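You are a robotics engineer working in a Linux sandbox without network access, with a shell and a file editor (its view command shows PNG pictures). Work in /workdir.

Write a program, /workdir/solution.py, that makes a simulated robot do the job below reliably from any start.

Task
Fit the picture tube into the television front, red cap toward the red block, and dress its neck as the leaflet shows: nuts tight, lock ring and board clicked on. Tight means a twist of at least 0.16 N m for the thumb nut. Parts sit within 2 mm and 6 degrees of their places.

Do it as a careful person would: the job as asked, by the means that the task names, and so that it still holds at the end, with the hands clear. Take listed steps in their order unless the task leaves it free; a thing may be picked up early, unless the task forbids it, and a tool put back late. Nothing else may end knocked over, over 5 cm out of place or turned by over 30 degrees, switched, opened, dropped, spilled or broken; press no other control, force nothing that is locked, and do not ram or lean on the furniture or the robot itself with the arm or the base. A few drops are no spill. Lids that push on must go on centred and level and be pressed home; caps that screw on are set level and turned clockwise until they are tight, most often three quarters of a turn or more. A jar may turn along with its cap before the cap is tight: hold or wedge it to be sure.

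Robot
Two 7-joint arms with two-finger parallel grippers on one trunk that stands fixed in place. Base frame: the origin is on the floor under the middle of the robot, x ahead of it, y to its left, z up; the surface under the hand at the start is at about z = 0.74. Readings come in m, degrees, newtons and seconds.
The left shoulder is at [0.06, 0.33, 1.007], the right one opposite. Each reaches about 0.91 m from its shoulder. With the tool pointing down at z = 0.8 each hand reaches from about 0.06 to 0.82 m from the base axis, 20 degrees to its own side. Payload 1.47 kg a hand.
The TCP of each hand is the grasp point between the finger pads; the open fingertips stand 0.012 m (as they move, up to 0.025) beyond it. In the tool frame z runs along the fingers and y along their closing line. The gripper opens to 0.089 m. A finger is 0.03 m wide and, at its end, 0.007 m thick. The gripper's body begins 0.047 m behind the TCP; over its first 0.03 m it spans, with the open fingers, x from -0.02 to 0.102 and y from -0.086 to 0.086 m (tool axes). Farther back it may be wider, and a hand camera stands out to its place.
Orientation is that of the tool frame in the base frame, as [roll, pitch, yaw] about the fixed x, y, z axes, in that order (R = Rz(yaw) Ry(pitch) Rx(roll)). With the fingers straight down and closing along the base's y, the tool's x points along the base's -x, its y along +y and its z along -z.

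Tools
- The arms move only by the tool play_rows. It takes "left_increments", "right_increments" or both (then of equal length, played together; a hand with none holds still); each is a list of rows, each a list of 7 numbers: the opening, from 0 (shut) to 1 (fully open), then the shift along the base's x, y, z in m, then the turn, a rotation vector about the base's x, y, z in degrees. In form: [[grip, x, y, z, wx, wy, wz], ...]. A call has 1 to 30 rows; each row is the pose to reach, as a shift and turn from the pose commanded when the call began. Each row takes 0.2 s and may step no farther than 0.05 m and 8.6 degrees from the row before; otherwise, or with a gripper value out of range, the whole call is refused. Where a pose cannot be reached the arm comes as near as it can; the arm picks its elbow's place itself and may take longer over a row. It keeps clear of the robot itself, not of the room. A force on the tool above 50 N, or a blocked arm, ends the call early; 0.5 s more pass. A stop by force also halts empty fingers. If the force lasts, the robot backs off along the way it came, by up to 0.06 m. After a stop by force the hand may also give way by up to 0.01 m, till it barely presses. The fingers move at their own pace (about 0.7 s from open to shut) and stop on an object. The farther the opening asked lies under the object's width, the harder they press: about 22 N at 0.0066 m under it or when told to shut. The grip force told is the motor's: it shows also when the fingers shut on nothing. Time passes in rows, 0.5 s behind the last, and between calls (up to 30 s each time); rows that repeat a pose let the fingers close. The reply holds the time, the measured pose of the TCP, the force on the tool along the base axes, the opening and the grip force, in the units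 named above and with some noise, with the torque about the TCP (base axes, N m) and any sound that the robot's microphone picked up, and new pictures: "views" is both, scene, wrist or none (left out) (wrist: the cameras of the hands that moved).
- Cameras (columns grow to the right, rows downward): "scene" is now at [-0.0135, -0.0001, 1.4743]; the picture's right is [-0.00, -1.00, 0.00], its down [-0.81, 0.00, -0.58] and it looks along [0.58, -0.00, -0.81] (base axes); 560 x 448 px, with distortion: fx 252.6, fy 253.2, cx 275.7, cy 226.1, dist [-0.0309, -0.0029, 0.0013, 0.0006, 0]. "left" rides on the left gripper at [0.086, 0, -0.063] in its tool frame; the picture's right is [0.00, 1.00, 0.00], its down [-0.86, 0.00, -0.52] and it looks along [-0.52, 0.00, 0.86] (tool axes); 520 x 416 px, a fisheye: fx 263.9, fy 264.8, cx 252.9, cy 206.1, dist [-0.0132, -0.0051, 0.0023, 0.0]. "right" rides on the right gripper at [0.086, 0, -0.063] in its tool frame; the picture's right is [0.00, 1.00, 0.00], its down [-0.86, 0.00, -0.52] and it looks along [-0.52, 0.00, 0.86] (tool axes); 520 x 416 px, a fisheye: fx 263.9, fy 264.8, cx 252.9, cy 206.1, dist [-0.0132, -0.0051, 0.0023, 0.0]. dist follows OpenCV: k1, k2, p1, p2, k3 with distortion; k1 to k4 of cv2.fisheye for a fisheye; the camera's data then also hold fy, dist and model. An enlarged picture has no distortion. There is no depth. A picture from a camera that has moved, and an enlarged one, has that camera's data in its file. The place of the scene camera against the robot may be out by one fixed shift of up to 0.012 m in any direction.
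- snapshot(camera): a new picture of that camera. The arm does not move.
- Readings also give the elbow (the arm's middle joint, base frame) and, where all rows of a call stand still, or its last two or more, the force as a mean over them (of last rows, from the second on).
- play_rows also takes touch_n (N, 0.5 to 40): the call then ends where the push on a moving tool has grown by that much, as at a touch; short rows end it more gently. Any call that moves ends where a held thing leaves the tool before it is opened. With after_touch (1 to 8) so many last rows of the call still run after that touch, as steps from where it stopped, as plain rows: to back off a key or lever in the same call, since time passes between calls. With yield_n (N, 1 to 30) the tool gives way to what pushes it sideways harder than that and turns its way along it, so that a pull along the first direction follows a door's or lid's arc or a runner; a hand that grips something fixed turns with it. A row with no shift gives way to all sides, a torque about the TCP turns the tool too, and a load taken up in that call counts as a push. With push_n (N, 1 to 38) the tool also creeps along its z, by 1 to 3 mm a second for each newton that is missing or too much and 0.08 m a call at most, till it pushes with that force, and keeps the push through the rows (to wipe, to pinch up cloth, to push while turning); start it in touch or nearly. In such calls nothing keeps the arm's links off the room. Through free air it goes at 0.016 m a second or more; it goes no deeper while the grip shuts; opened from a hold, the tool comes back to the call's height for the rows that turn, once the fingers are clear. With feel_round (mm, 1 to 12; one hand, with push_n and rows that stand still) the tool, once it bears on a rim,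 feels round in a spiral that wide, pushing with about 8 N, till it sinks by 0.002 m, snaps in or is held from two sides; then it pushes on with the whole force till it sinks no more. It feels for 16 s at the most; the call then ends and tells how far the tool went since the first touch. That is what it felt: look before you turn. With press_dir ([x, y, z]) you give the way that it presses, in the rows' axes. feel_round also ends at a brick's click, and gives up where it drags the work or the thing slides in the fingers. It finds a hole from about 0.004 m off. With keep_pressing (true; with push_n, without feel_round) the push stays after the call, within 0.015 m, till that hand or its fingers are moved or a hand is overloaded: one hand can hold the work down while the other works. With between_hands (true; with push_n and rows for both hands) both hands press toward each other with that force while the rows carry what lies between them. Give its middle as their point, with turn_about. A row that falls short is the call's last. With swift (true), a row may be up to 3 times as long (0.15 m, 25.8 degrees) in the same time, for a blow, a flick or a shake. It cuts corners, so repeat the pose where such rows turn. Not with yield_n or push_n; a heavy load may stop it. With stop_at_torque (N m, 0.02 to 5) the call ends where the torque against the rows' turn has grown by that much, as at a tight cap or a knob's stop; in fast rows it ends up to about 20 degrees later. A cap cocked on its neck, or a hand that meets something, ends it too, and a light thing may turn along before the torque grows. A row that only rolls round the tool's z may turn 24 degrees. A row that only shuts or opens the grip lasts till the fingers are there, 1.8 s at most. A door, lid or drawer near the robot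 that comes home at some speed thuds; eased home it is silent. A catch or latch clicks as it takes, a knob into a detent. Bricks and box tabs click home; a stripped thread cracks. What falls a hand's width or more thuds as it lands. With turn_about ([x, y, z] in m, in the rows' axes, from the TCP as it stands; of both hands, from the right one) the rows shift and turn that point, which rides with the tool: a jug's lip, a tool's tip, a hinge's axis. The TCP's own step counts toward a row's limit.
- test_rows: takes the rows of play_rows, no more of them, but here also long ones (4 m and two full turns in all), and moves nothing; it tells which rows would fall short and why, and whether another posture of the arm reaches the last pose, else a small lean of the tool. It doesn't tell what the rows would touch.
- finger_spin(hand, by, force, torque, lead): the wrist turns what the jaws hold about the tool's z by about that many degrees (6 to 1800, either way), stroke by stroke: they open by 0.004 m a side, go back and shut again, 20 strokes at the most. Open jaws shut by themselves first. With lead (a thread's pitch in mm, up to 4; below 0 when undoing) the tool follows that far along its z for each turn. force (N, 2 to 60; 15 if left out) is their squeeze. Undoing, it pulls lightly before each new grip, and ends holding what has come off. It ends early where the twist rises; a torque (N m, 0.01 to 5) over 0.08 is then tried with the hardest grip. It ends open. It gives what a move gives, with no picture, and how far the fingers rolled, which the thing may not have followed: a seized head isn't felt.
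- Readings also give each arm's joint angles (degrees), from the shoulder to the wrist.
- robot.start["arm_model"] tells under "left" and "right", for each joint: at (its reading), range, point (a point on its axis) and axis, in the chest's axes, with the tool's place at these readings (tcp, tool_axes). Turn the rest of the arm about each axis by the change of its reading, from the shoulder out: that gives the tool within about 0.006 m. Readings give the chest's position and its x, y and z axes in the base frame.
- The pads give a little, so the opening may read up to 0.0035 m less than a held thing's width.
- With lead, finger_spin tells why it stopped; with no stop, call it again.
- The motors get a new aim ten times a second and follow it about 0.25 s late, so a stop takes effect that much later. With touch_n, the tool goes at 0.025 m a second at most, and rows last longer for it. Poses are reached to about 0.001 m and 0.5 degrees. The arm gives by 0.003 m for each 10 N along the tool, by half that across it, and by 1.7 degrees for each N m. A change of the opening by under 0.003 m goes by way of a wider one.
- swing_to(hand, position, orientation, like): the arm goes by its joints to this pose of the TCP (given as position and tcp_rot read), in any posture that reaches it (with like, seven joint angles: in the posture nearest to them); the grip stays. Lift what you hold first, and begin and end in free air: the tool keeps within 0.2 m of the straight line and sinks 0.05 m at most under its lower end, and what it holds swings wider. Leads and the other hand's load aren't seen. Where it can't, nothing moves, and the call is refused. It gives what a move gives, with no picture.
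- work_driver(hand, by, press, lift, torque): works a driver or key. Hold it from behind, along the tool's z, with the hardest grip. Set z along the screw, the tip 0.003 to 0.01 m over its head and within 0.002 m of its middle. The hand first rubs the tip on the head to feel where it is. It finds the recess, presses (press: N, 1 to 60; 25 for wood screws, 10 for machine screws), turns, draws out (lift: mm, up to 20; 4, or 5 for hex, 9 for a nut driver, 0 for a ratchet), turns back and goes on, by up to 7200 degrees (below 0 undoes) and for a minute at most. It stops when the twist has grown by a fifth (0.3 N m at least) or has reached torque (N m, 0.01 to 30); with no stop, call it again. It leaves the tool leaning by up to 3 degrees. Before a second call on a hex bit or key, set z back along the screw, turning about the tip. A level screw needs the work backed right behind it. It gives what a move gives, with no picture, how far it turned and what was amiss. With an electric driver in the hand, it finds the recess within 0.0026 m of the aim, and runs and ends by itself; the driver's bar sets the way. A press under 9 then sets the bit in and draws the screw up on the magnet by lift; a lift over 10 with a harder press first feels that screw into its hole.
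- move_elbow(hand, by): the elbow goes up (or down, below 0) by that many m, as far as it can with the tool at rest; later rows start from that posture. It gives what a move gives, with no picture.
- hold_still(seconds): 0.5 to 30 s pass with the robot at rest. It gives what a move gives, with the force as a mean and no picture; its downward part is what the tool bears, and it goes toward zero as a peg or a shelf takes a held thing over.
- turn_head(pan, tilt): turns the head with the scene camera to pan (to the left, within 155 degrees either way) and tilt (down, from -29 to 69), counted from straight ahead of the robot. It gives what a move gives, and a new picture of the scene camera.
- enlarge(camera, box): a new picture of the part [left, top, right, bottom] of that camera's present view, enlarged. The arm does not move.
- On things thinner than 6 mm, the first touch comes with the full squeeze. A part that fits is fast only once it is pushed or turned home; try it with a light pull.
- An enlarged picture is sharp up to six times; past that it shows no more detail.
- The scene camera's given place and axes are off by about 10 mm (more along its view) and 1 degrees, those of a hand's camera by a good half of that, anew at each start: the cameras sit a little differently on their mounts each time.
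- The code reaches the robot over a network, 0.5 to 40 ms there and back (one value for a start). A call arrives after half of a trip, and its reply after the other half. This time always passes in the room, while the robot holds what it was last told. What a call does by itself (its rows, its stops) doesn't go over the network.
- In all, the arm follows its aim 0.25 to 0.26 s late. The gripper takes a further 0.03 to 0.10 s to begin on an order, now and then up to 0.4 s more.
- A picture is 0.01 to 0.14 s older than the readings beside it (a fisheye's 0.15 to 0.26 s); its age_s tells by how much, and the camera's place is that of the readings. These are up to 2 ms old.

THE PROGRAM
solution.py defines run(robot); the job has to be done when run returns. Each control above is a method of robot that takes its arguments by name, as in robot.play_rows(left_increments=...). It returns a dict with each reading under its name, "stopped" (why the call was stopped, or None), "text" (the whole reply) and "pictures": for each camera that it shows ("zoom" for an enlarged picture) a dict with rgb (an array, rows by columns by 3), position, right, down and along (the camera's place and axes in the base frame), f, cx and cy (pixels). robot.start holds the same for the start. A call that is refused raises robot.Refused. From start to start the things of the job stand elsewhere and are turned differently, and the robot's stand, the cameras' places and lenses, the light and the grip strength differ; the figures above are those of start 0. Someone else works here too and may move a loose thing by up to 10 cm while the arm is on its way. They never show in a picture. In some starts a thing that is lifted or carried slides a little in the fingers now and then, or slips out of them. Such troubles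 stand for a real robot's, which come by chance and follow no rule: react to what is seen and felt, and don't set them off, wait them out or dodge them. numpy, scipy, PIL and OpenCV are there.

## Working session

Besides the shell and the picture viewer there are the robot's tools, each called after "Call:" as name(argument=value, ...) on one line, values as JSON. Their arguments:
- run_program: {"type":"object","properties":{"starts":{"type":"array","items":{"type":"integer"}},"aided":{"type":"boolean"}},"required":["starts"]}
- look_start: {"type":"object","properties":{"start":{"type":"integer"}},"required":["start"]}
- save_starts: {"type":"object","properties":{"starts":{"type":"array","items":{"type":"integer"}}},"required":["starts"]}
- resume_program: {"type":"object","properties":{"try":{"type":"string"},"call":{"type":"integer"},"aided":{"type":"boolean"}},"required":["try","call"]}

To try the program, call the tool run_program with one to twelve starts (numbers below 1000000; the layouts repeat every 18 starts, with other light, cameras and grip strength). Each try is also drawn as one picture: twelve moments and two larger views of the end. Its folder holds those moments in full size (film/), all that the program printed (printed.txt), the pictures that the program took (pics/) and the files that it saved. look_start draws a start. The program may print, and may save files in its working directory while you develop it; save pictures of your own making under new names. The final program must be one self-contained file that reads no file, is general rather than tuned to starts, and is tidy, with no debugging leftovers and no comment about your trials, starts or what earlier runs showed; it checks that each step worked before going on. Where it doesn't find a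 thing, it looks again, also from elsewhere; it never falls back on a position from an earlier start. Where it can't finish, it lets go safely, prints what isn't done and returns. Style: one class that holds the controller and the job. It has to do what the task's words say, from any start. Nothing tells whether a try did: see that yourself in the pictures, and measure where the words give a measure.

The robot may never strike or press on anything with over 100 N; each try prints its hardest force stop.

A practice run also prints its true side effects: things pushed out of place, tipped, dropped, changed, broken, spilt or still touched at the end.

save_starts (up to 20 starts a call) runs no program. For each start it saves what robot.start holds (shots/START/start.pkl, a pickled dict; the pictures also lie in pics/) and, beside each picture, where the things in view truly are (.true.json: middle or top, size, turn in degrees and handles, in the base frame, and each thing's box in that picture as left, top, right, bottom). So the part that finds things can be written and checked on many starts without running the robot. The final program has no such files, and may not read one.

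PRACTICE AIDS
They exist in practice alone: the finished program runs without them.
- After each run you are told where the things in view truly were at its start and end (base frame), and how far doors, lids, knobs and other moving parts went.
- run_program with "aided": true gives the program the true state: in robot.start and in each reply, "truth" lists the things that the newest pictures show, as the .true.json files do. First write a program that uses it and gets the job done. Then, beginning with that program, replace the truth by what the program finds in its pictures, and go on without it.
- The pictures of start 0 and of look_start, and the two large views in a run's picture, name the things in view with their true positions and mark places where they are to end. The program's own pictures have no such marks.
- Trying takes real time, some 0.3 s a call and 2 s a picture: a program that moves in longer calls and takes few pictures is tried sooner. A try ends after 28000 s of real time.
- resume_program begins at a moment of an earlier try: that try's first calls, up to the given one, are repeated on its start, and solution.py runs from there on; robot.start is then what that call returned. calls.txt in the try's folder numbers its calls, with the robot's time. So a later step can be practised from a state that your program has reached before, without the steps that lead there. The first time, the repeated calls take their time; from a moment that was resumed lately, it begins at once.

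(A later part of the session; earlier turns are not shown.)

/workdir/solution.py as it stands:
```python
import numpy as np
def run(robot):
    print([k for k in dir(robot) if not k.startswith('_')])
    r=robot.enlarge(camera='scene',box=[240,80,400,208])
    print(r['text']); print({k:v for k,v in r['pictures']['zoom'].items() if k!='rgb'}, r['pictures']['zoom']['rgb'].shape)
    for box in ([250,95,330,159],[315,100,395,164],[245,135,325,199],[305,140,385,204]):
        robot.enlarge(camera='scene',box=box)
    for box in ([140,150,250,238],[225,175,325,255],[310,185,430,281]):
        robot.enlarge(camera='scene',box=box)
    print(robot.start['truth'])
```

Call:
run_program(starts=[5], aided=true)

```text
start 5: the program ran to its end; ended at 0 s after 8 calls; force stops 0; side effects: none; picture: runs/003_start5/film.png
truly, at the start (base frame, m): television front middle [0.515, 0.165, 0.764], turned -90.0 degrees; picture tube middle [0.527, 0.407, 0.839], turned -76.0 degrees; degaussing coil middle [0.65, -0.23, 0.754], turned -117.0 degrees; deflection yoke middle [0.574, -0.015, 0.781], turned -54.0 degrees; purple magnet ring middle [0.39, -0.09, 0.756], turned 0.0 degrees; purple magnet ring middle [0.465, -0.16, 0.756], turned 0.0 degrees; red magnet ring middle [0.465, -0.02, 0.756], turned 0.0 degrees; red magnet ring middle [0.39, -0.16, 0.756], turned 0.0 degrees; blue magnet ring middle [0.465, -0.23, 0.756], turned 0.0 degrees; blue magnet ring middle [0.39, -0.02, 0.756], turned 0.0 degrees; spacer ring middle [0.465, -0.09, 0.756], turned -90.0 degrees; thumb nut middle [0.381, 0.505, 0.757], turned -68.0 degrees; thumb nut middle [0.39, 0.455, 0.757], turned -90.0 degrees; thumb nut middle [0.39, 0.395, 0.757], turned -90.0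 degrees; thumb nut middle [0.39, 0.335, 0.757], turned -90.0 degrees; lock ring middle [0.39, -0.23, 0.753], turned -90.0 degrees
truly, at the end (base frame, m): television front middle [0.515, 0.165, 0.764], turned -90.0 degrees; picture tube middle [0.527, 0.407, 0.839], turned -76.0 degrees; degaussing coil middle [0.65, -0.23, 0.754], turned -117.0 degrees; deflection yoke middle [0.574, -0.015, 0.781], turned -54.0 degrees; purple magnet ring middle [0.39, -0.09, 0.756], turned 0.0 degrees; purple magnet ring middle [0.465, -0.16, 0.756], turned 0.0 degrees; red magnet ring middle [0.465, -0.02, 0.756], turned 0.0 degrees; red magnet ring middle [0.39, -0.16, 0.756], turned 0.0 degrees; blue magnet ring middle [0.465, -0.23, 0.756], turned 0.0 degrees; blue magnet ring middle [0.39, -0.02, 0.756], turned 0.0 degrees; spacer ring middle [0.465, -0.09, 0.756], turned -90.0 degrees; thumb nut middle [0.381, 0.505, 0.757], turned -68.0 degrees; thumb nut middle [0.39, 0.455, 0.757], turned -90.0 degrees; thumb nut middle [0.39, 0.395, 0.757], turned -90.0 degrees; thumb nut middle [0.39, 0.335, 0.757], turned -90.0 degrees; lock ring middle [0.39, -0.23, 0.753], turned -90.0 degrees
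0.258 , -0.9661,  0.    ]), 'down': array([-0.7907, -0.2111, -0.5746]), 'along': array([ 0.5552,  0.1482, -0.8184]), 'f': 988.4, 'cx': 125.7, 'cy': 507.4, 'age_s': 0.11} (445, 560, 3)
[{'name': 'television front', 'centre': [0.515, 0.165, 0.764], 'size': [0.21, 0.175, 0.035], 'yaw': -90.0, 'tilt': 0, 'foot_top_z': [0.747, 0.782]}, {'name': 'picture tube', 'centre': [0.527, 0.407, 0.839], 'size': [0.183, 0.151, 0.185], 'yaw': -76.0, 'tilt': 0, 'foot_top_z': [0.747, 0.932]}, {'name': 'degaussing coil', 'centre': [0.65, -0.23, 0.754], 'size': [0.13, 0.109, 0.019], 'yaw': -117.0, 'tilt': 6, 'foot_top_z': [0.737, 0.771]}, {'name': 'deflection yoke', 'centre': [0.574, -0.015, 0.781], 'size': [0.057, 0.057, 0.068], 'yaw': -54.0, 'tilt': 0, 'foot_top_z': [0.747, 0.815]}, {'name': 'purple magnet ring', 'centre': [0.39, -0.09, 0.756], 'size': [0.055, 0.041, 0.003], 'yaw': 0.0, 'tilt': 0, 'foot_top_z': [0.755, 0.758]}, {'name': 'purple magnet ring', 'centre': [0.465, -0.16, 0.756], 'size': [0.055, 0.041, 0.003], 'yaw': 0.0, 'tilt': 0, 'foot_top_z': [0.755, 0.758]}, {'name': 'red magnet ring', 'centre': [0.465, -0.02, 0.756], 'size': [0.055, 0.041, 0.003], 'yaw': 0.0, 'tilt': 0, 'foot_top_z': [0.755, 0.758]}, {'name': 'red magnet ring', 'centre': [0.39, -0.16, 0.756], 'size': [0.055, 0.041, 0.003], 'yaw': 0.0, 'tilt': 0, 'foot_top_z': [0.755, 0.758]}, {'name': 'blue magnet ring', 'centre': [0.465, -0.23, 0.756], 'size': [0.055, 0.041, 0.003], 'yaw': 0.0, 'tilt': 0, 'foot_top_z': [0.755, 0.758]}, {'name': 'blue magnet ring', 'centre': [0.39, -0.02, 0.756], 'size': [0.055, 0.041, 0.003], 'yaw': 0.0, 'tilt': 0, 'foot_top_z': [0.755, 0.758]}, {'name': 'spacer ring', 'centre': [0.465, -0.09, 0.756], 'size': [0.039, 0.039, 0.003], 'yaw': -90.0, 'tilt': 0, 'foot_top_z': [0.755, 0.758]}, {'name':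 'thumb nut', 'centre': [0.381, 0.505, 0.757], 'size': [0.023, 0.023, 0.02], 'yaw': -68.0, 'tilt': 0, 'foot_top_z': [0.747, 0.767]}, {'name': 'thumb nut', 'centre': [0.39, 0.455, 0.757], 'size': [0.023, 0.023, 0.02], 'yaw': -90.0, 'tilt': 0, 'foot_top_z': [0.747, 0.767]}, {'name': 'thumb nut', 'centre': [0.39, 0.395, 0.757], 'size': [0.023, 0.023, 0.02], 'yaw': -90.0, 'tilt': 0, 'foot_top_z': [0.747, 0.767]}, {'name': 'thumb nut', 'centre': [0.39, 0.335, 0.757], 'size': [0.023, 0.023, 0.02], 'yaw': -90.0, 'tilt': 0, 'foot_top_z': [0.747, 0.767]}, {'name': 'lock ring', 'centre': [0.39, -0.23, 0.753], 'size': [0.038, 0.038, 0.013], 'yaw': -90.0, 'tilt': 0, 'foot_top_z': [0.747, 0.76]}]
```

```bash
cd /workdir; ls -R runs/003_start5; head -c 1500 runs/003_start5/printed.txt; cat runs/003_start5/calls.txt; cat > montage.py <<'E'
import sys
from PIL import Image
def montage(files,out,cols=3,scale=1.0):
    ims=[Image.open(f).convert('RGB') for f in files]
    if scale!=1: ims=[i.resize((int(i.width*scale),int(i.height*scale)),Image.LANCZOS) for i in ims]
    w=max(i.width for i in ims);h=max(i.height for i in ims)
    rows=(len(ims)+cols-1)//cols
    W=Image.new('RGB',(w*min(cols,len(ims)),h*rows))
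    for k,i in enumerate(ims): W.paste(i,((k%cols)*w,(k//cols)*h))
    W.save(out)
if __name__=='__main__':
    montage(sys.argv[4:],sys.argv[1],int(sys.argv[2]),float(sys.argv[3]))
E
python3 montage.py pics/m.png 3 1 runs/003_start5/pics/*zoom*.png
```

```text
runs/003_start5:
calls.txt
film
film.png
pics
printed.txt
solution.py

runs/003_start5/film:
00_0s.png
01_0s.png
02_0s.png
03_0s.png
04_0s.png
05_0s.png
06_0s.png
07_0s.png
08_0s.png
09_0s.png
10_0s.png
11_0s.png

runs/003_start5/pics:
000_left.json
000_left.png
000_right.json
000_right.png
000_scene.json
000_scene.png
001_zoom.json
001_zoom.png
002_zoom.json
002_zoom.png
003_zoom.json
003_zoom.png
004_zoom.json
004_zoom.png
005_zoom.json
005_zoom.png
006_zoom.json
006_zoom.png
007_zoom.json
007_zoom.png
008_zoom.json
008_zoom.png
['Refused', 'start']
3.42 times; it has an f, cx and cy of its own
{'position': array([-0.0172,  0.0226,  1.4735]), 'right': array([ 0.258 , -0.9661,  0.    ]), 'down': array([-0.7907, -0.2111, -0.5746]), 'along': array([ 0.5552,  0.1482, -0.8184]), 'f': 988.4, 'cx': 125.7, 'cy': 507.4, 'age_s': 0.11} (445, 560, 3)
[{'name': 'television front', 'centre': [0.515, 0.165, 0.764], 'size': [0.21, 0.175, 0.035], 'yaw': -90.0, 'tilt': 0, 'foot_top_z': [0.747, 0.782]}, {'name': 'picture tube', 'centre': [0.527, 0.407, 0.839], 'size': [0.183, 0.151, 0.185], 'yaw': -76.0, 'tilt': 0, 'foot_top_z': [0.747, 0.932]}, {'name': 'degaussing coil', 'centre': [0.65, -0.23, 0.754], 'size': [0.13, 0.109, 0.019], 'yaw': -117.0, 'tilt': 6, 'foot_top_z': [0.737, 0.771]}, {'name': 'deflection yoke', 'centre': [0.574, -0.015, 0.781], 'size': [0.057, 0.057, 0.068], 'yaw': -54.0, 'tilt': 0, 'foot_top_z': [0.747, 0.815]}, {'name': 'purple magnet ring', 'centre': [0.39, -0.09, 0.756], 'size': [0.055, 0.041, 0.003],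 'yaw': 0.0, 'tilt': 0, 'foot_top_z': [0.755, 0.758]}, {'name': 'purple magnet ring', 'centre': [0.465, -0.16, 0.756], 'size': [0.055, 0.041, 0.003], 'yaw': 0.0, 'tilt': 0, 'foot_top_z': [0.755, 0.758]}, {'name': 'red magnet ring', 'centre': [0.465, -0.02, 0.756], 'size': [0.055, 0.041, 0.003], 'yaw': 0.0, 'tilt': 0, 'foot_top_z': [0.755, 0.758]}, {'name': 'red magnet ring', 'centre': [0.39, -0.16, 0.756], 'size': [0.055, 0.041, 0.003], 'yaw': 0.0, 'tilt': 0, 'foot_top_z': [0.755, 0.758]}, {'nam1 0.1 s enlarge
2 0.1 s enlarge
3 0.1 s enlarge
4 0.2 s enlarge
5 0.2 s enlarge
6 0.3 s enlarge
7 0.3 s enlarge
8 0.3 s enlarge
```

View /workdir/pics/m.png

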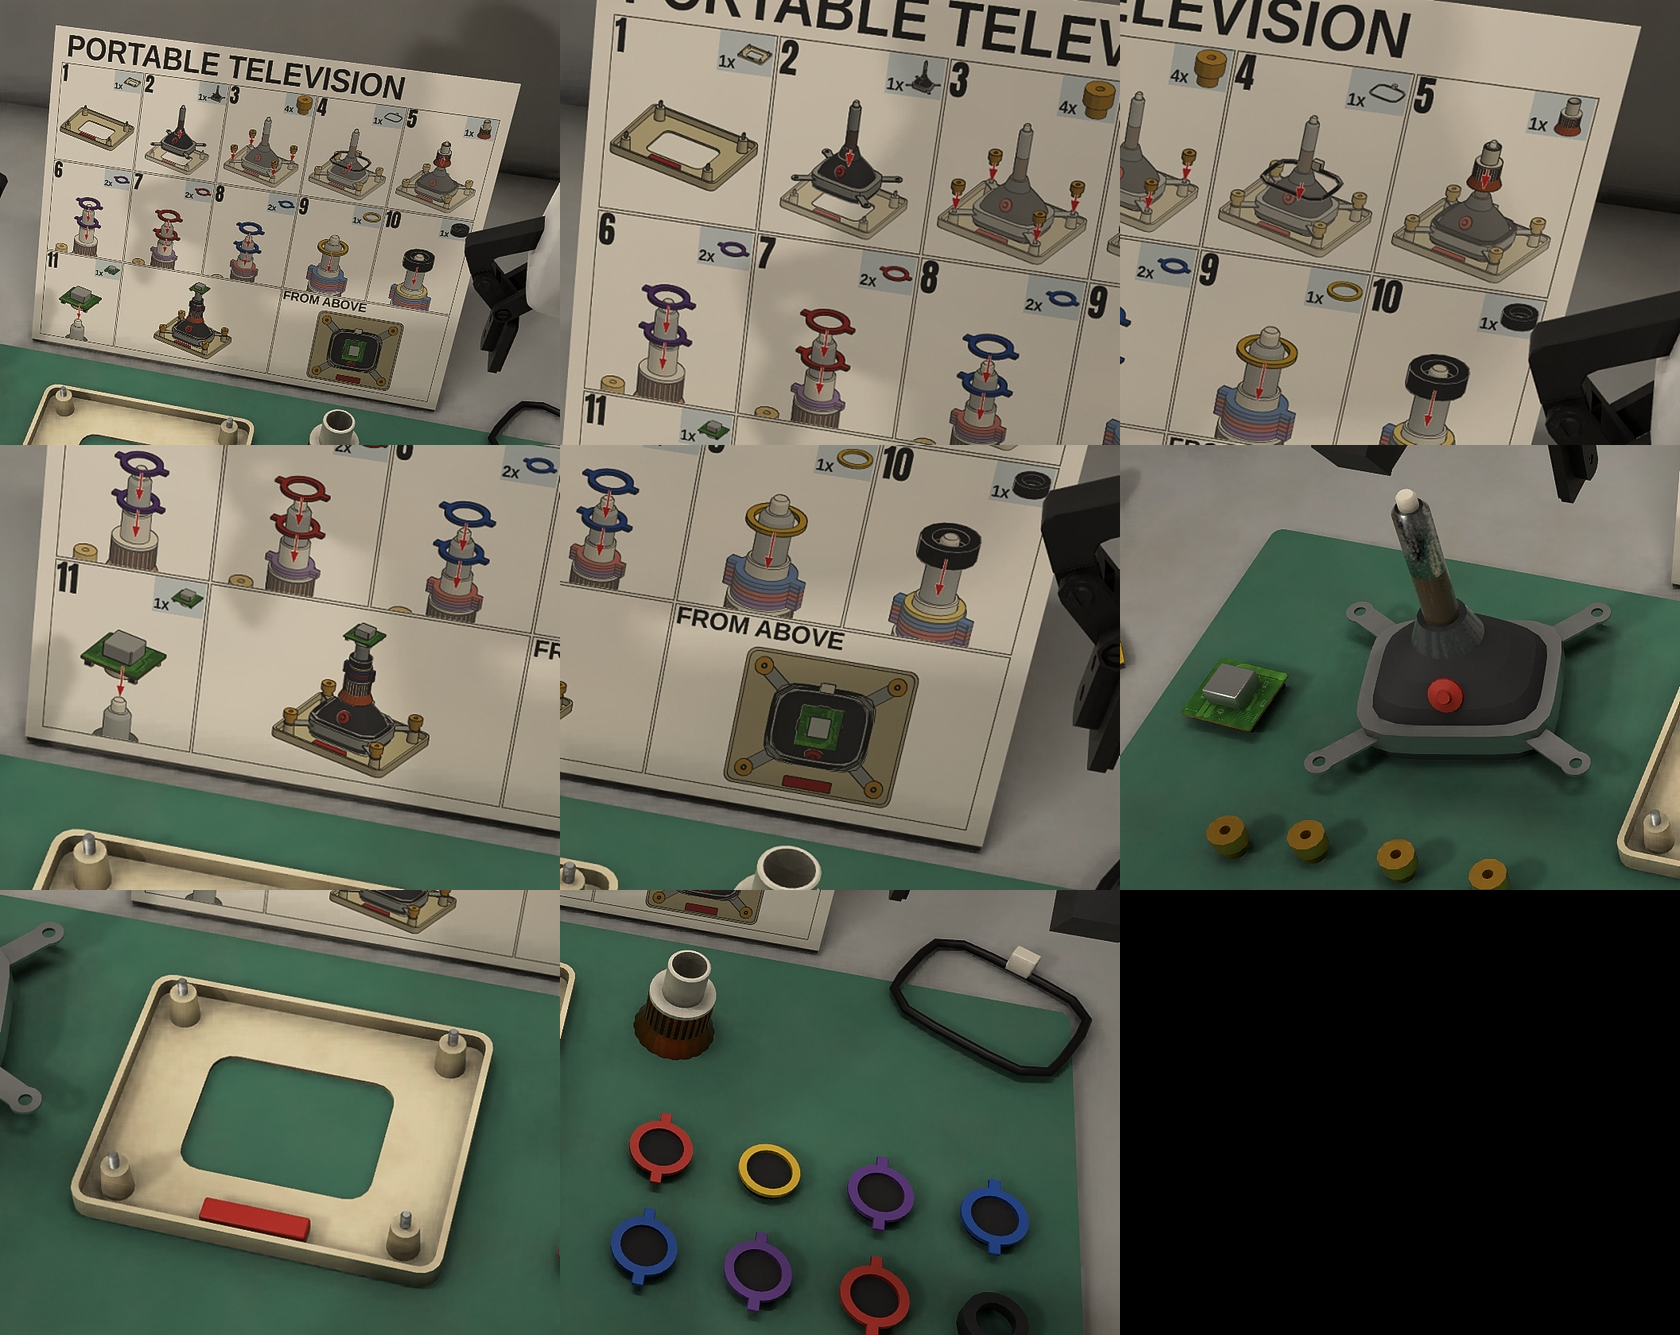

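```bash
cd /workdir; cat > devlib.py <<'E'
import numpy as np, pickle, json
from scipy.spatial.transform import Rotation as Rot
def Rz(d): return Rot.from_euler('z',d,degrees=True).as_matrix()
def Ry(d): return Rot.from_euler('y',d,degrees=True).as_matrix()
def Rx(d): return Rot.from_euler('x',d,degrees=True).as_matrix()
DOWN=np.diag([-1.,1,-1])
class Dev:
    def __init__(s,robot):
        s.r=robot; s.last=robot.start; s.grip={'left':1.,'right':1.}
        s.cmd={h:s.pose(h) for h in('left','right')}
        s.log=[]
    def pose(s,h):
        return np.array(s.last[h+'_position']),Rot.from_euler('xyz',s.last[h+'_tcp_rot'],degrees=True).as_matrix()
    def move(s,h,p,R=None,grip=None,step=0.04,ang=8,hold=1,**kw):
        p0,R0=s.cmd[h]; p=np.array(p,float)
        if R is None: R=R0
        if grip is not None: s.grip[h]=grip
        rv=Rot.from_matrix(R@R0.T).as_rotvec(degrees=True)
        n=int(max(1,np.ceil(np.linalg.norm(p-p0)/step),np.ceil(np.linalg.norm(rv)/ang)))
        done=0
        while done<n:
            k=min(n-done,26)
            rows=[[s.grip[h],*((p-p0)*(i+1)/n),*(rv*(i+1)/n)] for i in range(k)]
            done+=k
            if done==n: rows+=[rows[-1]]*hold
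            s.last=s.r.play_rows(**{h+'_increments':[[float(x) for x in r] for r in rows]},**kw)
            if s.last['stopped']:
                print('STOP',s.last['stopped']); s.cmd[h]=s.pose(h); return s.last
        s.cmd[h]=(p,R)
        q,Q=s.pose(h)
        print(h,'to',np.round(p,4),'err mm',np.round((q-p)*1000,1),'deg',np.round(Rot.from_matrix(Q@R.T).as_rotvec(degrees=True),2),'J',s.last[h+'_joint angles'],'F',s.last[h+'_force'],'w',s.last[h+'_grip_width'])
        return s.last
    def keep(s,rep,tag):
        for c,p in rep['pictures'].items():
            s.log.append(dict(tag=tag,cam=c,pic=p,read={k:v for k,v in s.last.items() if k not in('pictures','arm_model')}))
        return rep
    def snap(s,c,tag=''): return s.keep(s.r.snapshot(camera=c),tag)['pictures'][c]
    def zoom(s,c,box,tag=''): return s.keep(s.r.enlarge(camera=c,box=[int(b) for b in box]),tag+':'+c)['pictures']['zoom']
    def proj(s,h,P):
        p,R=s.pose(h); c=p+R@np.array([0.086,0,-0.063])
        A=np.array([[0,1,0],[-0.856,0,-0.517],[-0.517,0,0.856]])@R.T
        v=A@(np.array(P)-c); r=np.hypot(v[0],v[1]); th=np.arctan2(r,v[2])
        return np.array([255,207])+264*th*v[:2]/max(r,1e-9),np.linalg.norm(v)
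    def zoom_at(s,h,P,size,tag=''):
        u,d=s.proj(h,P); w=max(264*size/d/2,43); hh=w*0.8
        return s.zoom(h,[max(0,u[0]-w),max(0,u[1]-hh),min(520,u[0]+w),min(416,u[1]+hh)],tag)
    def cam_pose(s,target,R,dist):
        return np.array(target)-R@(np.array([0.086,0,-0.063])+dist*np.array([-0.517,0,0.856]))
    def save(s): pickle.dump(s.log,open('log.pkl','wb'))
E
cat > e.py <<'E'
def run(robot):
    d=Dev(robot)
    print(robot.start['text'])
    R=Ry(-40)@DOWN
    d.move('right',[0.35,-0.3,1.05],DOWN)
    d.move('left',[0.60,0.2,1.0],R)
    print(d.last['text'])
    d.snap('left')
    d.move('left',[0.64,0.17,0.90],R)
    d.snap('left')
    for y in (60,160,260):
        for x in (100,210,320):
            d.zoom('left',[x,y,x+125,y+100])
    d.save()
E
cat devlib.py e.py > solution.py
```

```text
(no output)
```

Call:
run_program(starts=[5])

```text
start 5: the program ran to its end; ended at 5 s after 14 calls; force stops 0; side effects: none; picture: runs/004_start5/film.png
truly, at the start (base frame, m): television front middle [0.515, 0.165, 0.764], turned -90.0 degrees; picture tube middle [0.527, 0.407, 0.839], turned -76.0 degrees; degaussing coil middle [0.65, -0.23, 0.754], turned -117.0 degrees; deflection yoke middle [0.574, -0.015, 0.781], turned -54.0 degrees; purple magnet ring middle [0.39, -0.09, 0.756], turned 0.0 degrees; purple magnet ring middle [0.465, -0.16, 0.756], turned 0.0 degrees; red magnet ring middle [0.465, -0.02, 0.756], turned 0.0 degrees; red magnet ring middle [0.39, -0.16, 0.756], turned 0.0 degrees; blue magnet ring middle [0.465, -0.23, 0.756], turned 0.0 degrees; blue magnet ring middle [0.39, -0.02, 0.756], turned 0.0 degrees; spacer ring middle [0.465, -0.09, 0.756], turned -90.0 degrees; thumb nut middle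 [0.381, 0.505, 0.757], turned -68.0 degrees; thumb nut middle [0.39, 0.455, 0.757], turned -90.0 degrees; thumb nut middle [0.39, 0.395, 0.757], turned -90.0 degrees; thumb nut middle [0.39, 0.335, 0.757], turned -90.0 degrees; lock ring middle [0.39, -0.23, 0.753], turned -90.0 degrees
truly, at the end (base frame, m): television front middle [0.515, 0.165, 0.764], turned -90.0 degrees; picture tube middle [0.527, 0.407, 0.839], turned -76.0 degrees; degaussing coil middle [0.65, -0.23, 0.754], turned -117.0 degrees; deflection yoke middle [0.574, -0.015, 0.781], turned -54.0 degrees; purple magnet ring middle [0.39, -0.09, 0.756], turned 0.0 degrees; purple magnet ring middle [0.465, -0.16, 0.756], turned 0.0 degrees; red magnet ring middle [0.465, -0.02, 0.756], turned 0.0 degrees; red magnet ring middle [0.39, -0.16, 0.756], turned 0.0 degrees; blue magnet ring middle [0.465, -0.23, 0.756], turned 0.0 degrees; blue magnet ring middle [0.39, -0.02, 0.756], turned 0.0 degrees; spacer ring middle [0.465, -0.09, 0.756], turned -90.0 degrees; thumb nut middle [0.381, 0.505, 0.757], turned -68.0 degrees; thumb nut middle [0.39, 0.455, 0.757], turned -90.0 degrees; thumb nut middle [0.39, 0.395, 0.757], turned -90.0 degrees; thumb nut middle [0.39, 0.335, 0.757], turned -90.0 degrees; lock ring middle [0.39, -0.23, 0.753], turned -90.0 degrees
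t: 0.0
left_position: [0.478, 0.3224, 1.0198]
left_tcp_rot: [-180.0, 0.0, -180.0]
left_force: [0.7, 0.4, 0.3]
left_moment: [0.0, 0.0, -0.03]
left_grip_width: 0.0888
left_finger_force: 0.1
left_joint angles: [73.9, -28.0, -60.9, 119.2, -25.0, 76.6, -157.7]
left_elbow: [0.0707, 0.4545, 1.2801]
right_position: [0.4418, -0.1375, 1.0575]
right_tcp_rot: [-180.0, 0.0, -180.0]
right_force: [-0.5, -0.2, 0.4]
right_moment: [0.03, 0.0, 0.0]
right_grip_width: 0.0888
right_finger_force: 0.0
right_joint angles: [56.0, -11.4, -26.4, 112.8, -5.2, 77.4, -148.8]
right_elbow: [0.0741, -0.3556, 1.3026]
chest position: [-0.0, 0.0, 1.0068]
chest axes: [[1.0, 0.0, 0.0], [0.0, 1.0, 0.0], [0.0, 0.0, 1.0]]
head pan, tilt: [15.0, 54.9]
right to [ 0.35 -0.3   1.05] err mm [-0.1  0.1 -0.9] deg [-0. -0.  0.] J [44.6, -43.1, -26.9, 135.2, -18.1, 84.9, -154.1] F [0.2, 0.5, -0.7] w 0.0888
left to [0.6 0.2 1. ] err mm [ 0.5 -0.1 -0.7] deg [0.08 0.1  0.26] J [71.1, -7.2, -57.2, 130.7, -46.8, 19.2, -127.6] F [0.2, -0.6, 0.1] w 0.0888
t: 3.5
left_position: [0.6005, 0.1999, 0.9993]
left_tcp_rot: [179.9, 39.9, -179.8]
left_force: [0.2, -0.6, 0.1]
left_moment: [0.02, -0.01, -0.02]
left_grip_width: 0.0888
left_finger_force: 0.0
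left_joint angles: [71.1, -7.2, -57.2, 130.7, -46.8, 19.2, -127.6]
left_elbow: [0.1003, 0.3512, 1.3001]
right_position: [0.3503, -0.3002, 1.0496]
right_tcp_rot: [-180.0, 0.0, -180.0]
right_force: [-0.5, -0.2, -0.4]
right_moment: [0.03, 0.01, 0.01]
right_grip_width: 0.0888
right_finger_force: 0.0
right_joint angles: [44.6, -43.0, -26.9, 135.1, -18.1, 85.0, -154.1]
right_elbow: [-0.0417, -0.4639, 1.252]
left joints allow a turn about the tool's z of: [60.0, -310.0]
chest position: [-0.0, 0.0, 1.0068]
chest axes: [[1.0, -0.0001, 0.0], [0.0001, 1.0, 0.0], [0.0, 0.0, 1.0]]
head pan, tilt: [15.0, 54.9]
left to [0.64 0.17 0.9 ] err mm [-0.9 -1.   0.1] deg [0.08 0.1  0.26] J [57.4, 19.3, -43.6, 128.5, -18.1, -0.9, -141.5] F [-0.9, 0.6, -0.2] w 0.0888
```

```bash
cd /workdir; ls runs/004_start5 runs/004_start5/pics | head -50; python3 montage.py pics/m.png 3 1 runs/004_start5/pics/*zoom*.png;  python3 montage.py pics/m2.png 3 1.5 runs/004_start5/pics/00[1-9]_left.png
```

```text
runs/004_start5:
calls.txt
film
film.png
log.pkl
pics
printed.txt
solution.py

runs/004_start5/pics:
000_left.json
000_left.png
000_right.json
000_right.png
000_scene.json
000_scene.png
003_left.json
003_left.png
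005_left.json
005_left.png
006_zoom.json
006_zoom.png
007_zoom.json
007_zoom.png
008_zoom.json
008_zoom.png
010_zoom.json
010_zoom.png
011_zoom.json
011_zoom.png
012_zoom.json
012_zoom.png
013_zoom.json
013_zoom.png
014_zoom.json
014_zoom.png
015_zoom.json
015_zoom.png
```

View /workdir/pics/m.png

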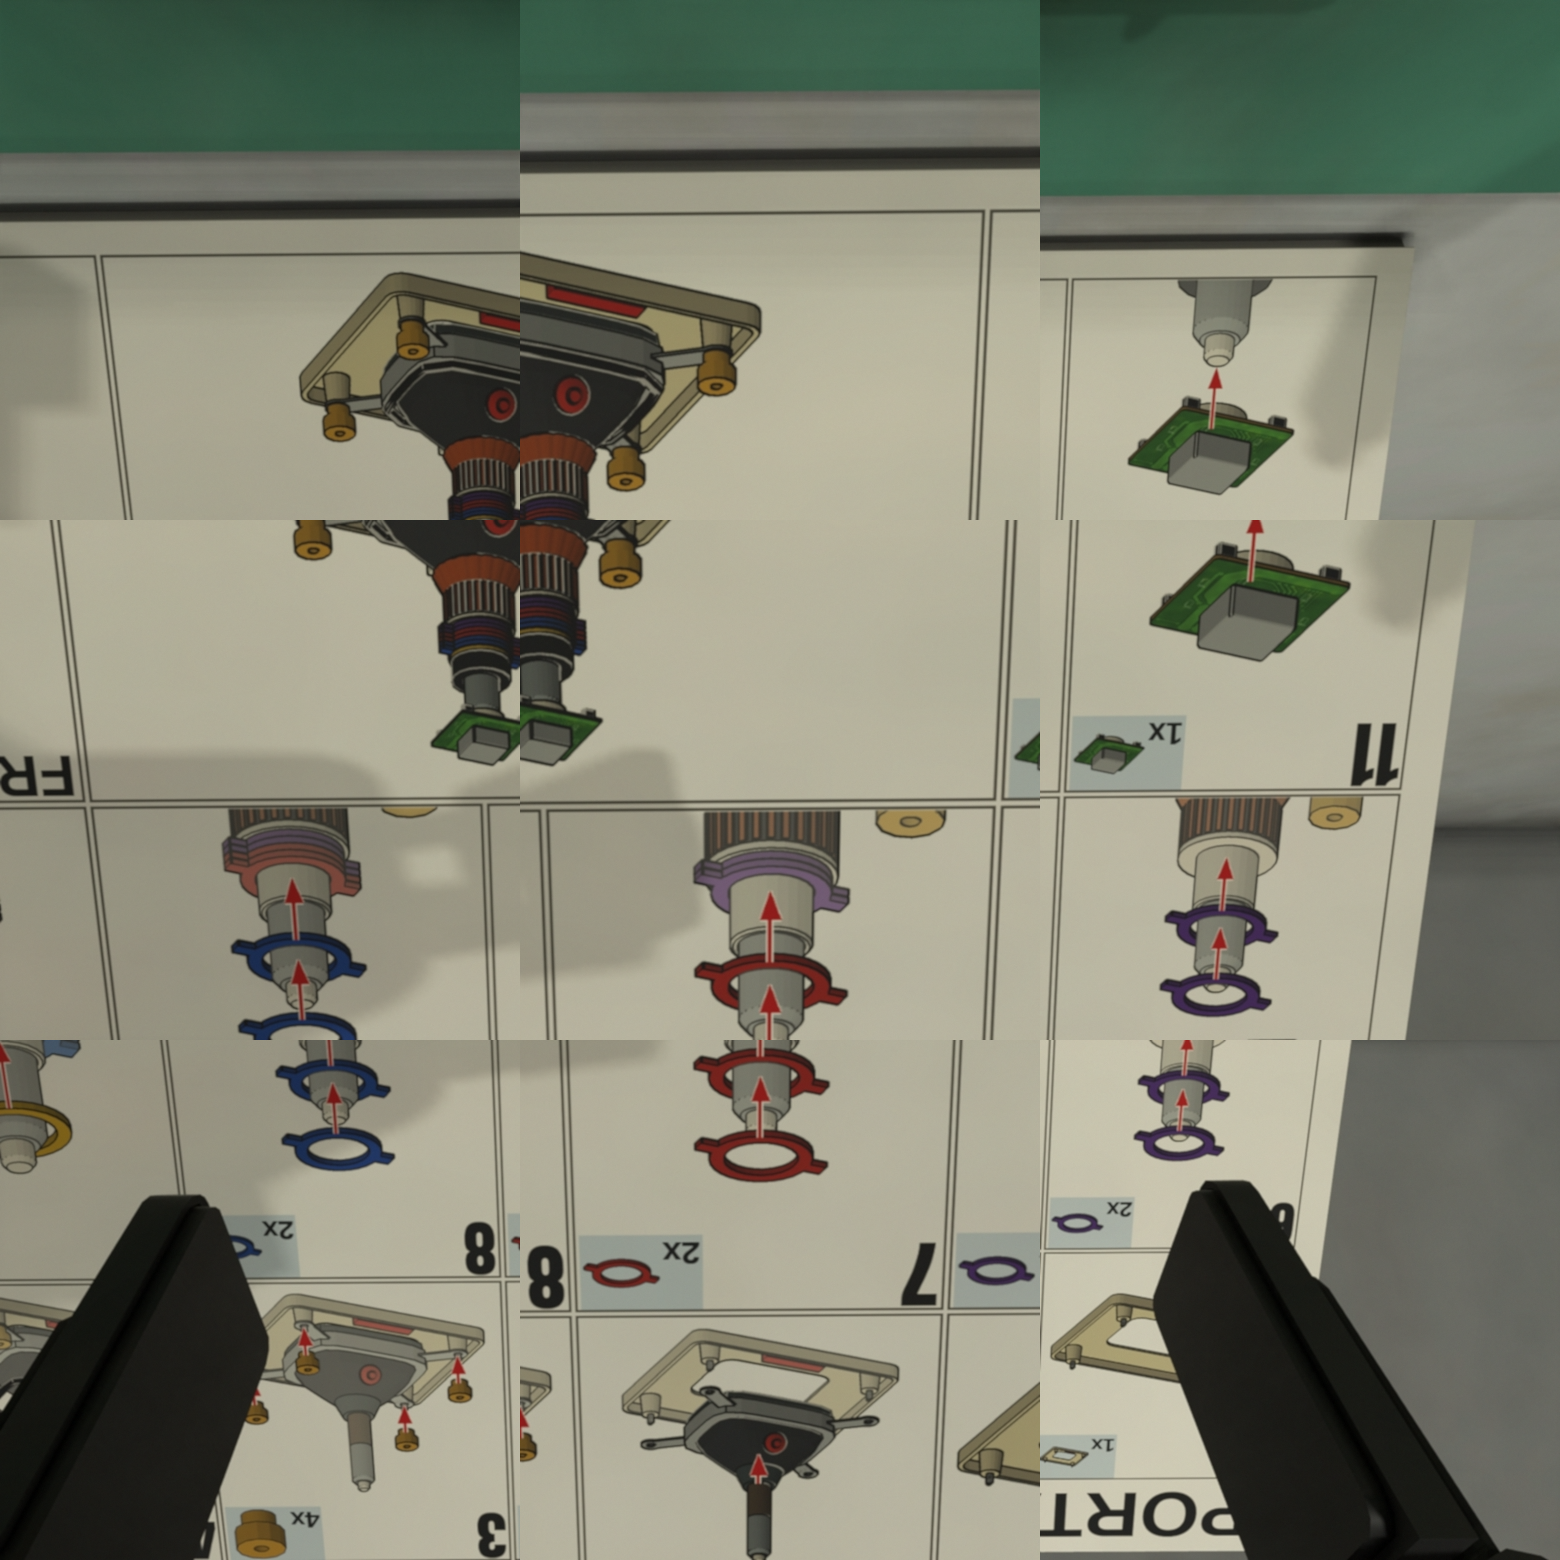

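View /workdir/pics/m2.png

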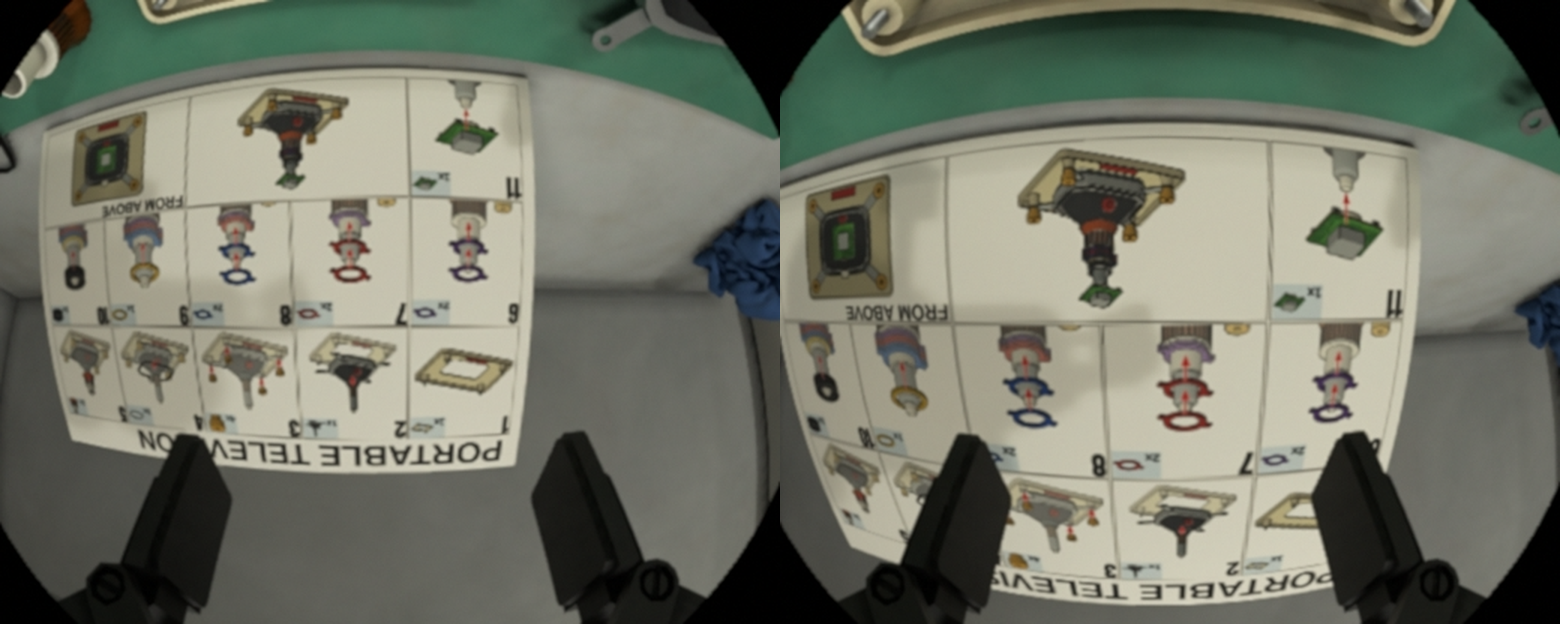

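```bash
cd /workdir; cat runs/004_start5/pics/005_left.json runs/004_start5/pics/006_zoom.json runs/004_start5/pics/011_zoom.json; echo; python3 -c "
import json
for s in range(18):
    print(s,[(t['foot_top_z']) for t in json.load(open(f'shots/{s}/pics/000_scene.true.json'))['things'] if t['name'] in ('television front','lock ring','degaussing coil','deflection yoke')], [ (t['name'],t['tilt']) for t in json.load(open(f'shots/{s}/pics/000_scene.true.json'))['things'] if t['tilt']], set(t['name'] for c in ('left','right') for t in json.load(open(f'shots/{s}/pics/000_{c}.true.json'))['things'] if 'board' in t['name']))
"
cat > e.py <<'E'
def run(robot):
    d=Dev(robot)
    R=Ry(-40)@DOWN
    d.move('right',[0.35,-0.35,1.05],DOWN)
    d.move('left',[0.60,0.2,1.0],R)
    d.move('left',[0.64,0.02,0.88],R)
    d.snap('left')
    d.zoom('left',[190,90,340,210])
    d.zoom('left',[220,110,310,182])
    d.move('left',[0.64,0.10,0.98],R)
    d.snap('left')
    d.zoom('left',[150,200,270,296])
    d.move('left',[0.55,0.2,1.02],DOWN)
    things={'front':([0.515,0.165,0.76],0.26,0.3),'tube':([0.527,0.407,0.80],0.24,0.33),'board':([0.47,0.56,0.76],0.09,0.25),'nut':([0.39,0.395,0.757],0.05,0.22)}
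    for n,(P,size,dist) in things.items():
        for R in (Ry(31)@DOWN,DOWN):
            p=d.cam_pose(P,R,dist)
            d.move('left',[p[0],p[1],max(p[2],1.0)],R)
            d.move('left',p,R)
            d.snap('left',n)
            d.zoom_at('left',P,size,n)
            d.move('left',[p[0],p[1],max(p[2],1.0)],R)
    d.move('left',[0.35,0.4,1.05],DOWN)
    things={'coil':([0.65,-0.23,0.76],0.18,0.25),'yoke':([0.574,-0.015,0.78],0.1,0.25),'ring':([0.39,-0.16,0.756],0.08,0.22),'lock':([0.39,-0.23,0.753],0.06,0.22),'spacer':([0.465,-0.09,0.756],0.06,0.22)}
    for n,(P,size,dist) in things.items():
        for R in (Ry(31)@DOWN,DOWN):
            p=d.cam_pose(P,R,dist)
            d.move('right',p,R)
            d.zoom_at('right',P,size,n)
    d.save()
E
cat devlib.py e.py > solution.py
```

```text
{"position": [0.5325, 0.1688, 0.8937], "right": [-0.0031, 1.0, 0.0026], "down": [0.3268, -0.0015, 0.9451], "along": [0.9451, 0.0037, -0.3268], "f": 263.9, "cx": 252.9, "cy": 206.1, "fy": 264.8, "dist": [-0.0132, -0.0051, 0.0023, 0.0], "model": "fisheye", "age_s": 0.213}{"position": [0.5326, 0.1688, 0.8937], "right": [-0.0031, 1.0, 0.0025], "down": [0.3266, -0.0014, 0.9452], "along": [0.9452, 0.0037, -0.3266], "f": 799.0, "cx": 605.5, "cy": 618.9, "age_s": 0.196}{"position": [0.5326, 0.1689, 0.8938], "right": [-0.0031, 1.0, 0.0024], "down": [0.3261, -0.0013, 0.9453], "along": [0.9453, 0.0037, -0.3261], "f": 1053.6, "cx": 175.1, "cy": 243.2, "age_s": 0.202}
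0 [[0.747, 0.782], [0.746, 0.765], [0.747, 0.815], [0.747, 0.76]] [] set()
1 [[0.747, 0.782], [0.746, 0.765], [0.747, 0.815], [0.747, 0.76]] [] set()
2 [[0.747, 0.782], [0.738, 0.769], [0.747, 0.815], [0.747, 0.76]] [('degaussing coil', 5)] set()
3 [[0.747, 0.782], [0.745, 0.765], [0.747, 0.815], [0.747, 0.76]] [] set()
4 [[0.747, 0.782], [0.746, 0.765], [0.747, 0.815], [0.747, 0.76]] [] set()
5 [[0.747, 0.782], [0.737, 0.771], [0.747, 0.815], [0.747, 0.76]] [('degaussing coil', 6)] set()
6 [[0.747, 0.782], [0.746, 0.765], [0.747, 0.815], [0.747, 0.76]] [] set()
7 [[0.747, 0.782], [0.746, 0.765], [0.747, 0.815], [0.747, 0.76]] [] set()
8 [[0.747, 0.782], [0.746, 0.765], [0.738, 0.816], [0.747, 0.76]] [('deflection yoke', 7)] set()
9 [[0.747, 0.782], [0.737, 0.77], [0.747, 0.815], [0.747, 0.76]] [('degaussing coil', 5)] set()
10 [[0.747, 0.782], [0.737, 0.771], [0.747, 0.815], [0.747, 0.76]] [('degaussing coil', 5)] set()
11 [[0.747, 0.782], [0.738, 0.769], [0.747, 0.815], [0.747, 0.76]] [('degaussing coil', 6)] set()
12 [[0.747, 0.782], [0.746, 0.765], [0.747, 0.815], [0.747, 0.76]] [] set()
13 [[0.747, 0.782], [0.737, 0.769], [0.747, 0.815], [0.747, 0.76]] [('degaussing coil', 4)] set()
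14 [[0.747, 0.782], [0.737, 0.771], [0.747, 0.815], [0.747, 0.76]] [('degaussing coil', 5)] set()
15 [[0.747, 0.782], [0.746, 0.765], [0.747, 0.815], [0.747, 0.76]] [] set()
16 [[0.747, 0.782], [0.746, 0.765], [0.747, 0.815], [0.747, 0.76]] [] set()
17 [[0.747, 0.782], [0.737, 0.769], [0.747, 0.815], [0.747, 0.76]] [('degaussing coil', 5)] set()
```

Call:
run_program(starts=[5])

```text
start 5: the program ran to its end; ended at 65 s after 71 calls; force stops 0; side effects: pressed on wallx- with the arm or base; picture: runs/005_start5/film.png
truly, at the start (base frame, m): television front middle [0.515, 0.165, 0.764], turned -90.0 degrees; picture tube middle [0.527, 0.407, 0.839], turned -76.0 degrees; degaussing coil middle [0.65, -0.23, 0.754], turned -117.0 degrees; deflection yoke middle [0.574, -0.015, 0.781], turned -54.0 degrees; purple magnet ring middle [0.39, -0.09, 0.756], turned 0.0 degrees; purple magnet ring middle [0.465, -0.16, 0.756], turned 0.0 degrees; red magnet ring middle [0.465, -0.02, 0.756], turned 0.0 degrees; red magnet ring middle [0.39, -0.16, 0.756], turned 0.0 degrees; blue magnet ring middle [0.465, -0.23, 0.756], turned 0.0 degrees; blue magnet ring middle [0.39, -0.02, 0.756], turned 0.0 degrees; spacer ring middle [0.465, -0.09, 0.756], turned -90.0 degrees; thumb nut middle [0.381, 0.505, 0.757], turned -68.0 degrees; thumb nut middle [0.39, 0.455, 0.757], turned -90.0 degrees; thumb nut middle [0.39, 0.395, 0.757], turned -90.0 degrees; thumb nut middle [0.39, 0.335, 0.757], turned -90.0 degrees; lock ring middle [0.39, -0.23, 0.753], turned -90.0 degrees
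truly, at the end (base frame, m): television front middle [0.515, 0.165, 0.764], turned -90.0 degrees; picture tube middle [0.495, 0.441, 0.839], turned -75.0 degrees; degaussing coil middle [0.65, -0.23, 0.754], turned -117.0 degrees; deflection yoke middle [0.574, -0.015, 0.781], turned -54.0 degrees; purple magnet ring middle [0.39, -0.09, 0.756], turned 0.0 degrees; purple magnet ring middle [0.465, -0.16, 0.756], turned 0.0 degrees; red magnet ring middle [0.465, -0.02, 0.756], turned 0.0 degrees; red magnet ring middle [0.39, -0.16, 0.756], turned 0.0 degrees; blue magnet ring middle [0.465, -0.23, 0.756], turned 0.0 degrees; blue magnet ring middle [0.39, -0.02, 0.756], turned 0.0 degrees; spacer ring middle [0.465, -0.09, 0.756], turned -90.0 degrees; thumb nut middle [0.381, 0.505, 0.757], turned -68.0 degrees; thumb nut middle [0.39, 0.455, 0.757], turned -90.0 degrees; thumb nut middle [0.39, 0.395, 0.757], turned -90.0 degrees; thumb nut middle [0.39, 0.335, 0.757], turned -90.0 degrees; lock ring middle [0.39, -0.23, 0.753], turned -90.0 degrees
888
left to [0.4308 0.395  0.8787] err mm [ 0.7 -0.8  0.6] deg [0.26 0.1  0.15] J [-74.6, 59.8, 88.7, 110.1, -45.2, 105.4, -146.8] F [0.1, 0.4, -0.5] w 0.0888
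left to [0.4308 0.395  1.    ] err mm [ 0.8 -0.1  0.8] deg [0.26 0.   0.15] J [-74.6, 51.4, 97.4, 98.5, -35.8, 117.8, -149.3] F [1.2, -0.9, -0.6] w 0.0888
left to [0.3623 0.395  1.    ] err mm [ 0.6 -0.7  0.1] deg [ 0.1 -0.1  0. ] J [-111.2, 69.5, 129.7, 136.6, -47.0, 99.1, -143.5] F [0.6, -0.1, -0.4] w 0.0888
left to [0.3623 0.395  0.8823] err mm [ 0.   0.6 -0.3] deg [ 0.1  0.1 -0. ] J [-113.8, 74.7, 113.5, 149.7, -62.2, 88.2, -141.4] F [-0.2, -0.6, 0.1] w 0.0888
left to [0.3623 0.395  1.    ] err mm [ 0.2  0.2 -0.1] deg [ 0.1 -0.  -0. ] J [-111.0, 69.9, 129.7, 136.6, -47.2, 99.4, -143.5] F [-0.1, 0.0, 0.4] w 0.0888
left to [0.35 0.4  1.05] err mm [-0.1  0.6 -0.4] deg [ 0.1 -0.  -0. ] J [-110.8, 68.5, 135.7, 130.4, -42.5, 105.7, -144.4] F [-1.1, -1.2, 0.7] w 0.0888
STOP stopped in row 1 (right hand): the arm was blocked (forearm on something outside); the commanded pose is now the measured one
STOP stopped in row 2 (right hand): the arm was blocked (forearm on something outside); the commanded pose is now the measured one
right to [ 0.6147 -0.015   0.9317] err mm [-33.2 -41.9  14. ] deg [ 0.01 -4.1   0.3 ] J [23.7, 63.2, -4.9, 22.3, 15.4, 119.4, -155.1] F [-0.8, 0.0, -0.1] w 0.0888
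right to [ 0.5307 -0.015   0.931 ] err mm [-34.3 -42.8  14.9] deg [-0.19 -3.9   0.29] J [41.2, 7.3, -8.7, 112.5, -1.3, 57.1, -147.1] F [0.3, -0.4, 0.2] w 0.0888
right to [ 0.4308 -0.16    0.8777] err mm [-33.6 -42.2  13.6] deg [ 0.17 -4.1  -0.2 ] J [29.9, 5.7, -14.2, 122.3, 8.7, 78.4, -168.1] F [-0.4, 0.7, -0.1] w 0.0888
right to [ 0.3623 -0.16    0.8813] err mm [-33.2 -43.4  13.5] deg [ 0.01 -3.9   0.2 ] J [33.2, -32.6, -7.1, 159.7, -7.4, 49.5, -148.5] F [-0.4, -0.6, -0.7] w 0.0888
right to [ 0.4308 -0.23    0.8747] err mm [-32.9 -43.2  13.5] deg [ 0.17 -3.9  -0.1 ] J [30.6, 3.8, -23.7, 125.3, 4.8, 78.2, -175.5] F [0.3, -0.4, 0.7] w 0.0888
right to [ 0.3623 -0.23    0.8783] err mm [-33.5 -43.3  14.2] deg [ 0.21 -4.    0.21] J [26.6, -39.7, -14.9, 163.7, -13.1, 51.8, -157.7] F [0.2, -0.3, 0.4] w 0.0888
right to [ 0.5058 -0.09    0.8777] err mm [-33.3 -42.7  13.4] deg [ 0.08 -3.9  -0.15] J [34.1, 23.2, -15.7, 99.1, 14.5, 85.0, -166.4] F [0.4, -0.4, 0.9] w 0.0888
right to [ 0.4373 -0.09    0.8813] err mm [-33.5 -42.6  13.6] deg [-0.2  -4.1  -0.01] J [42.2, -10.8, -11.2, 141.9, -6.1, 45.5, -144.7] F [1.2, 1.0, 0.9] w 0.0888
```

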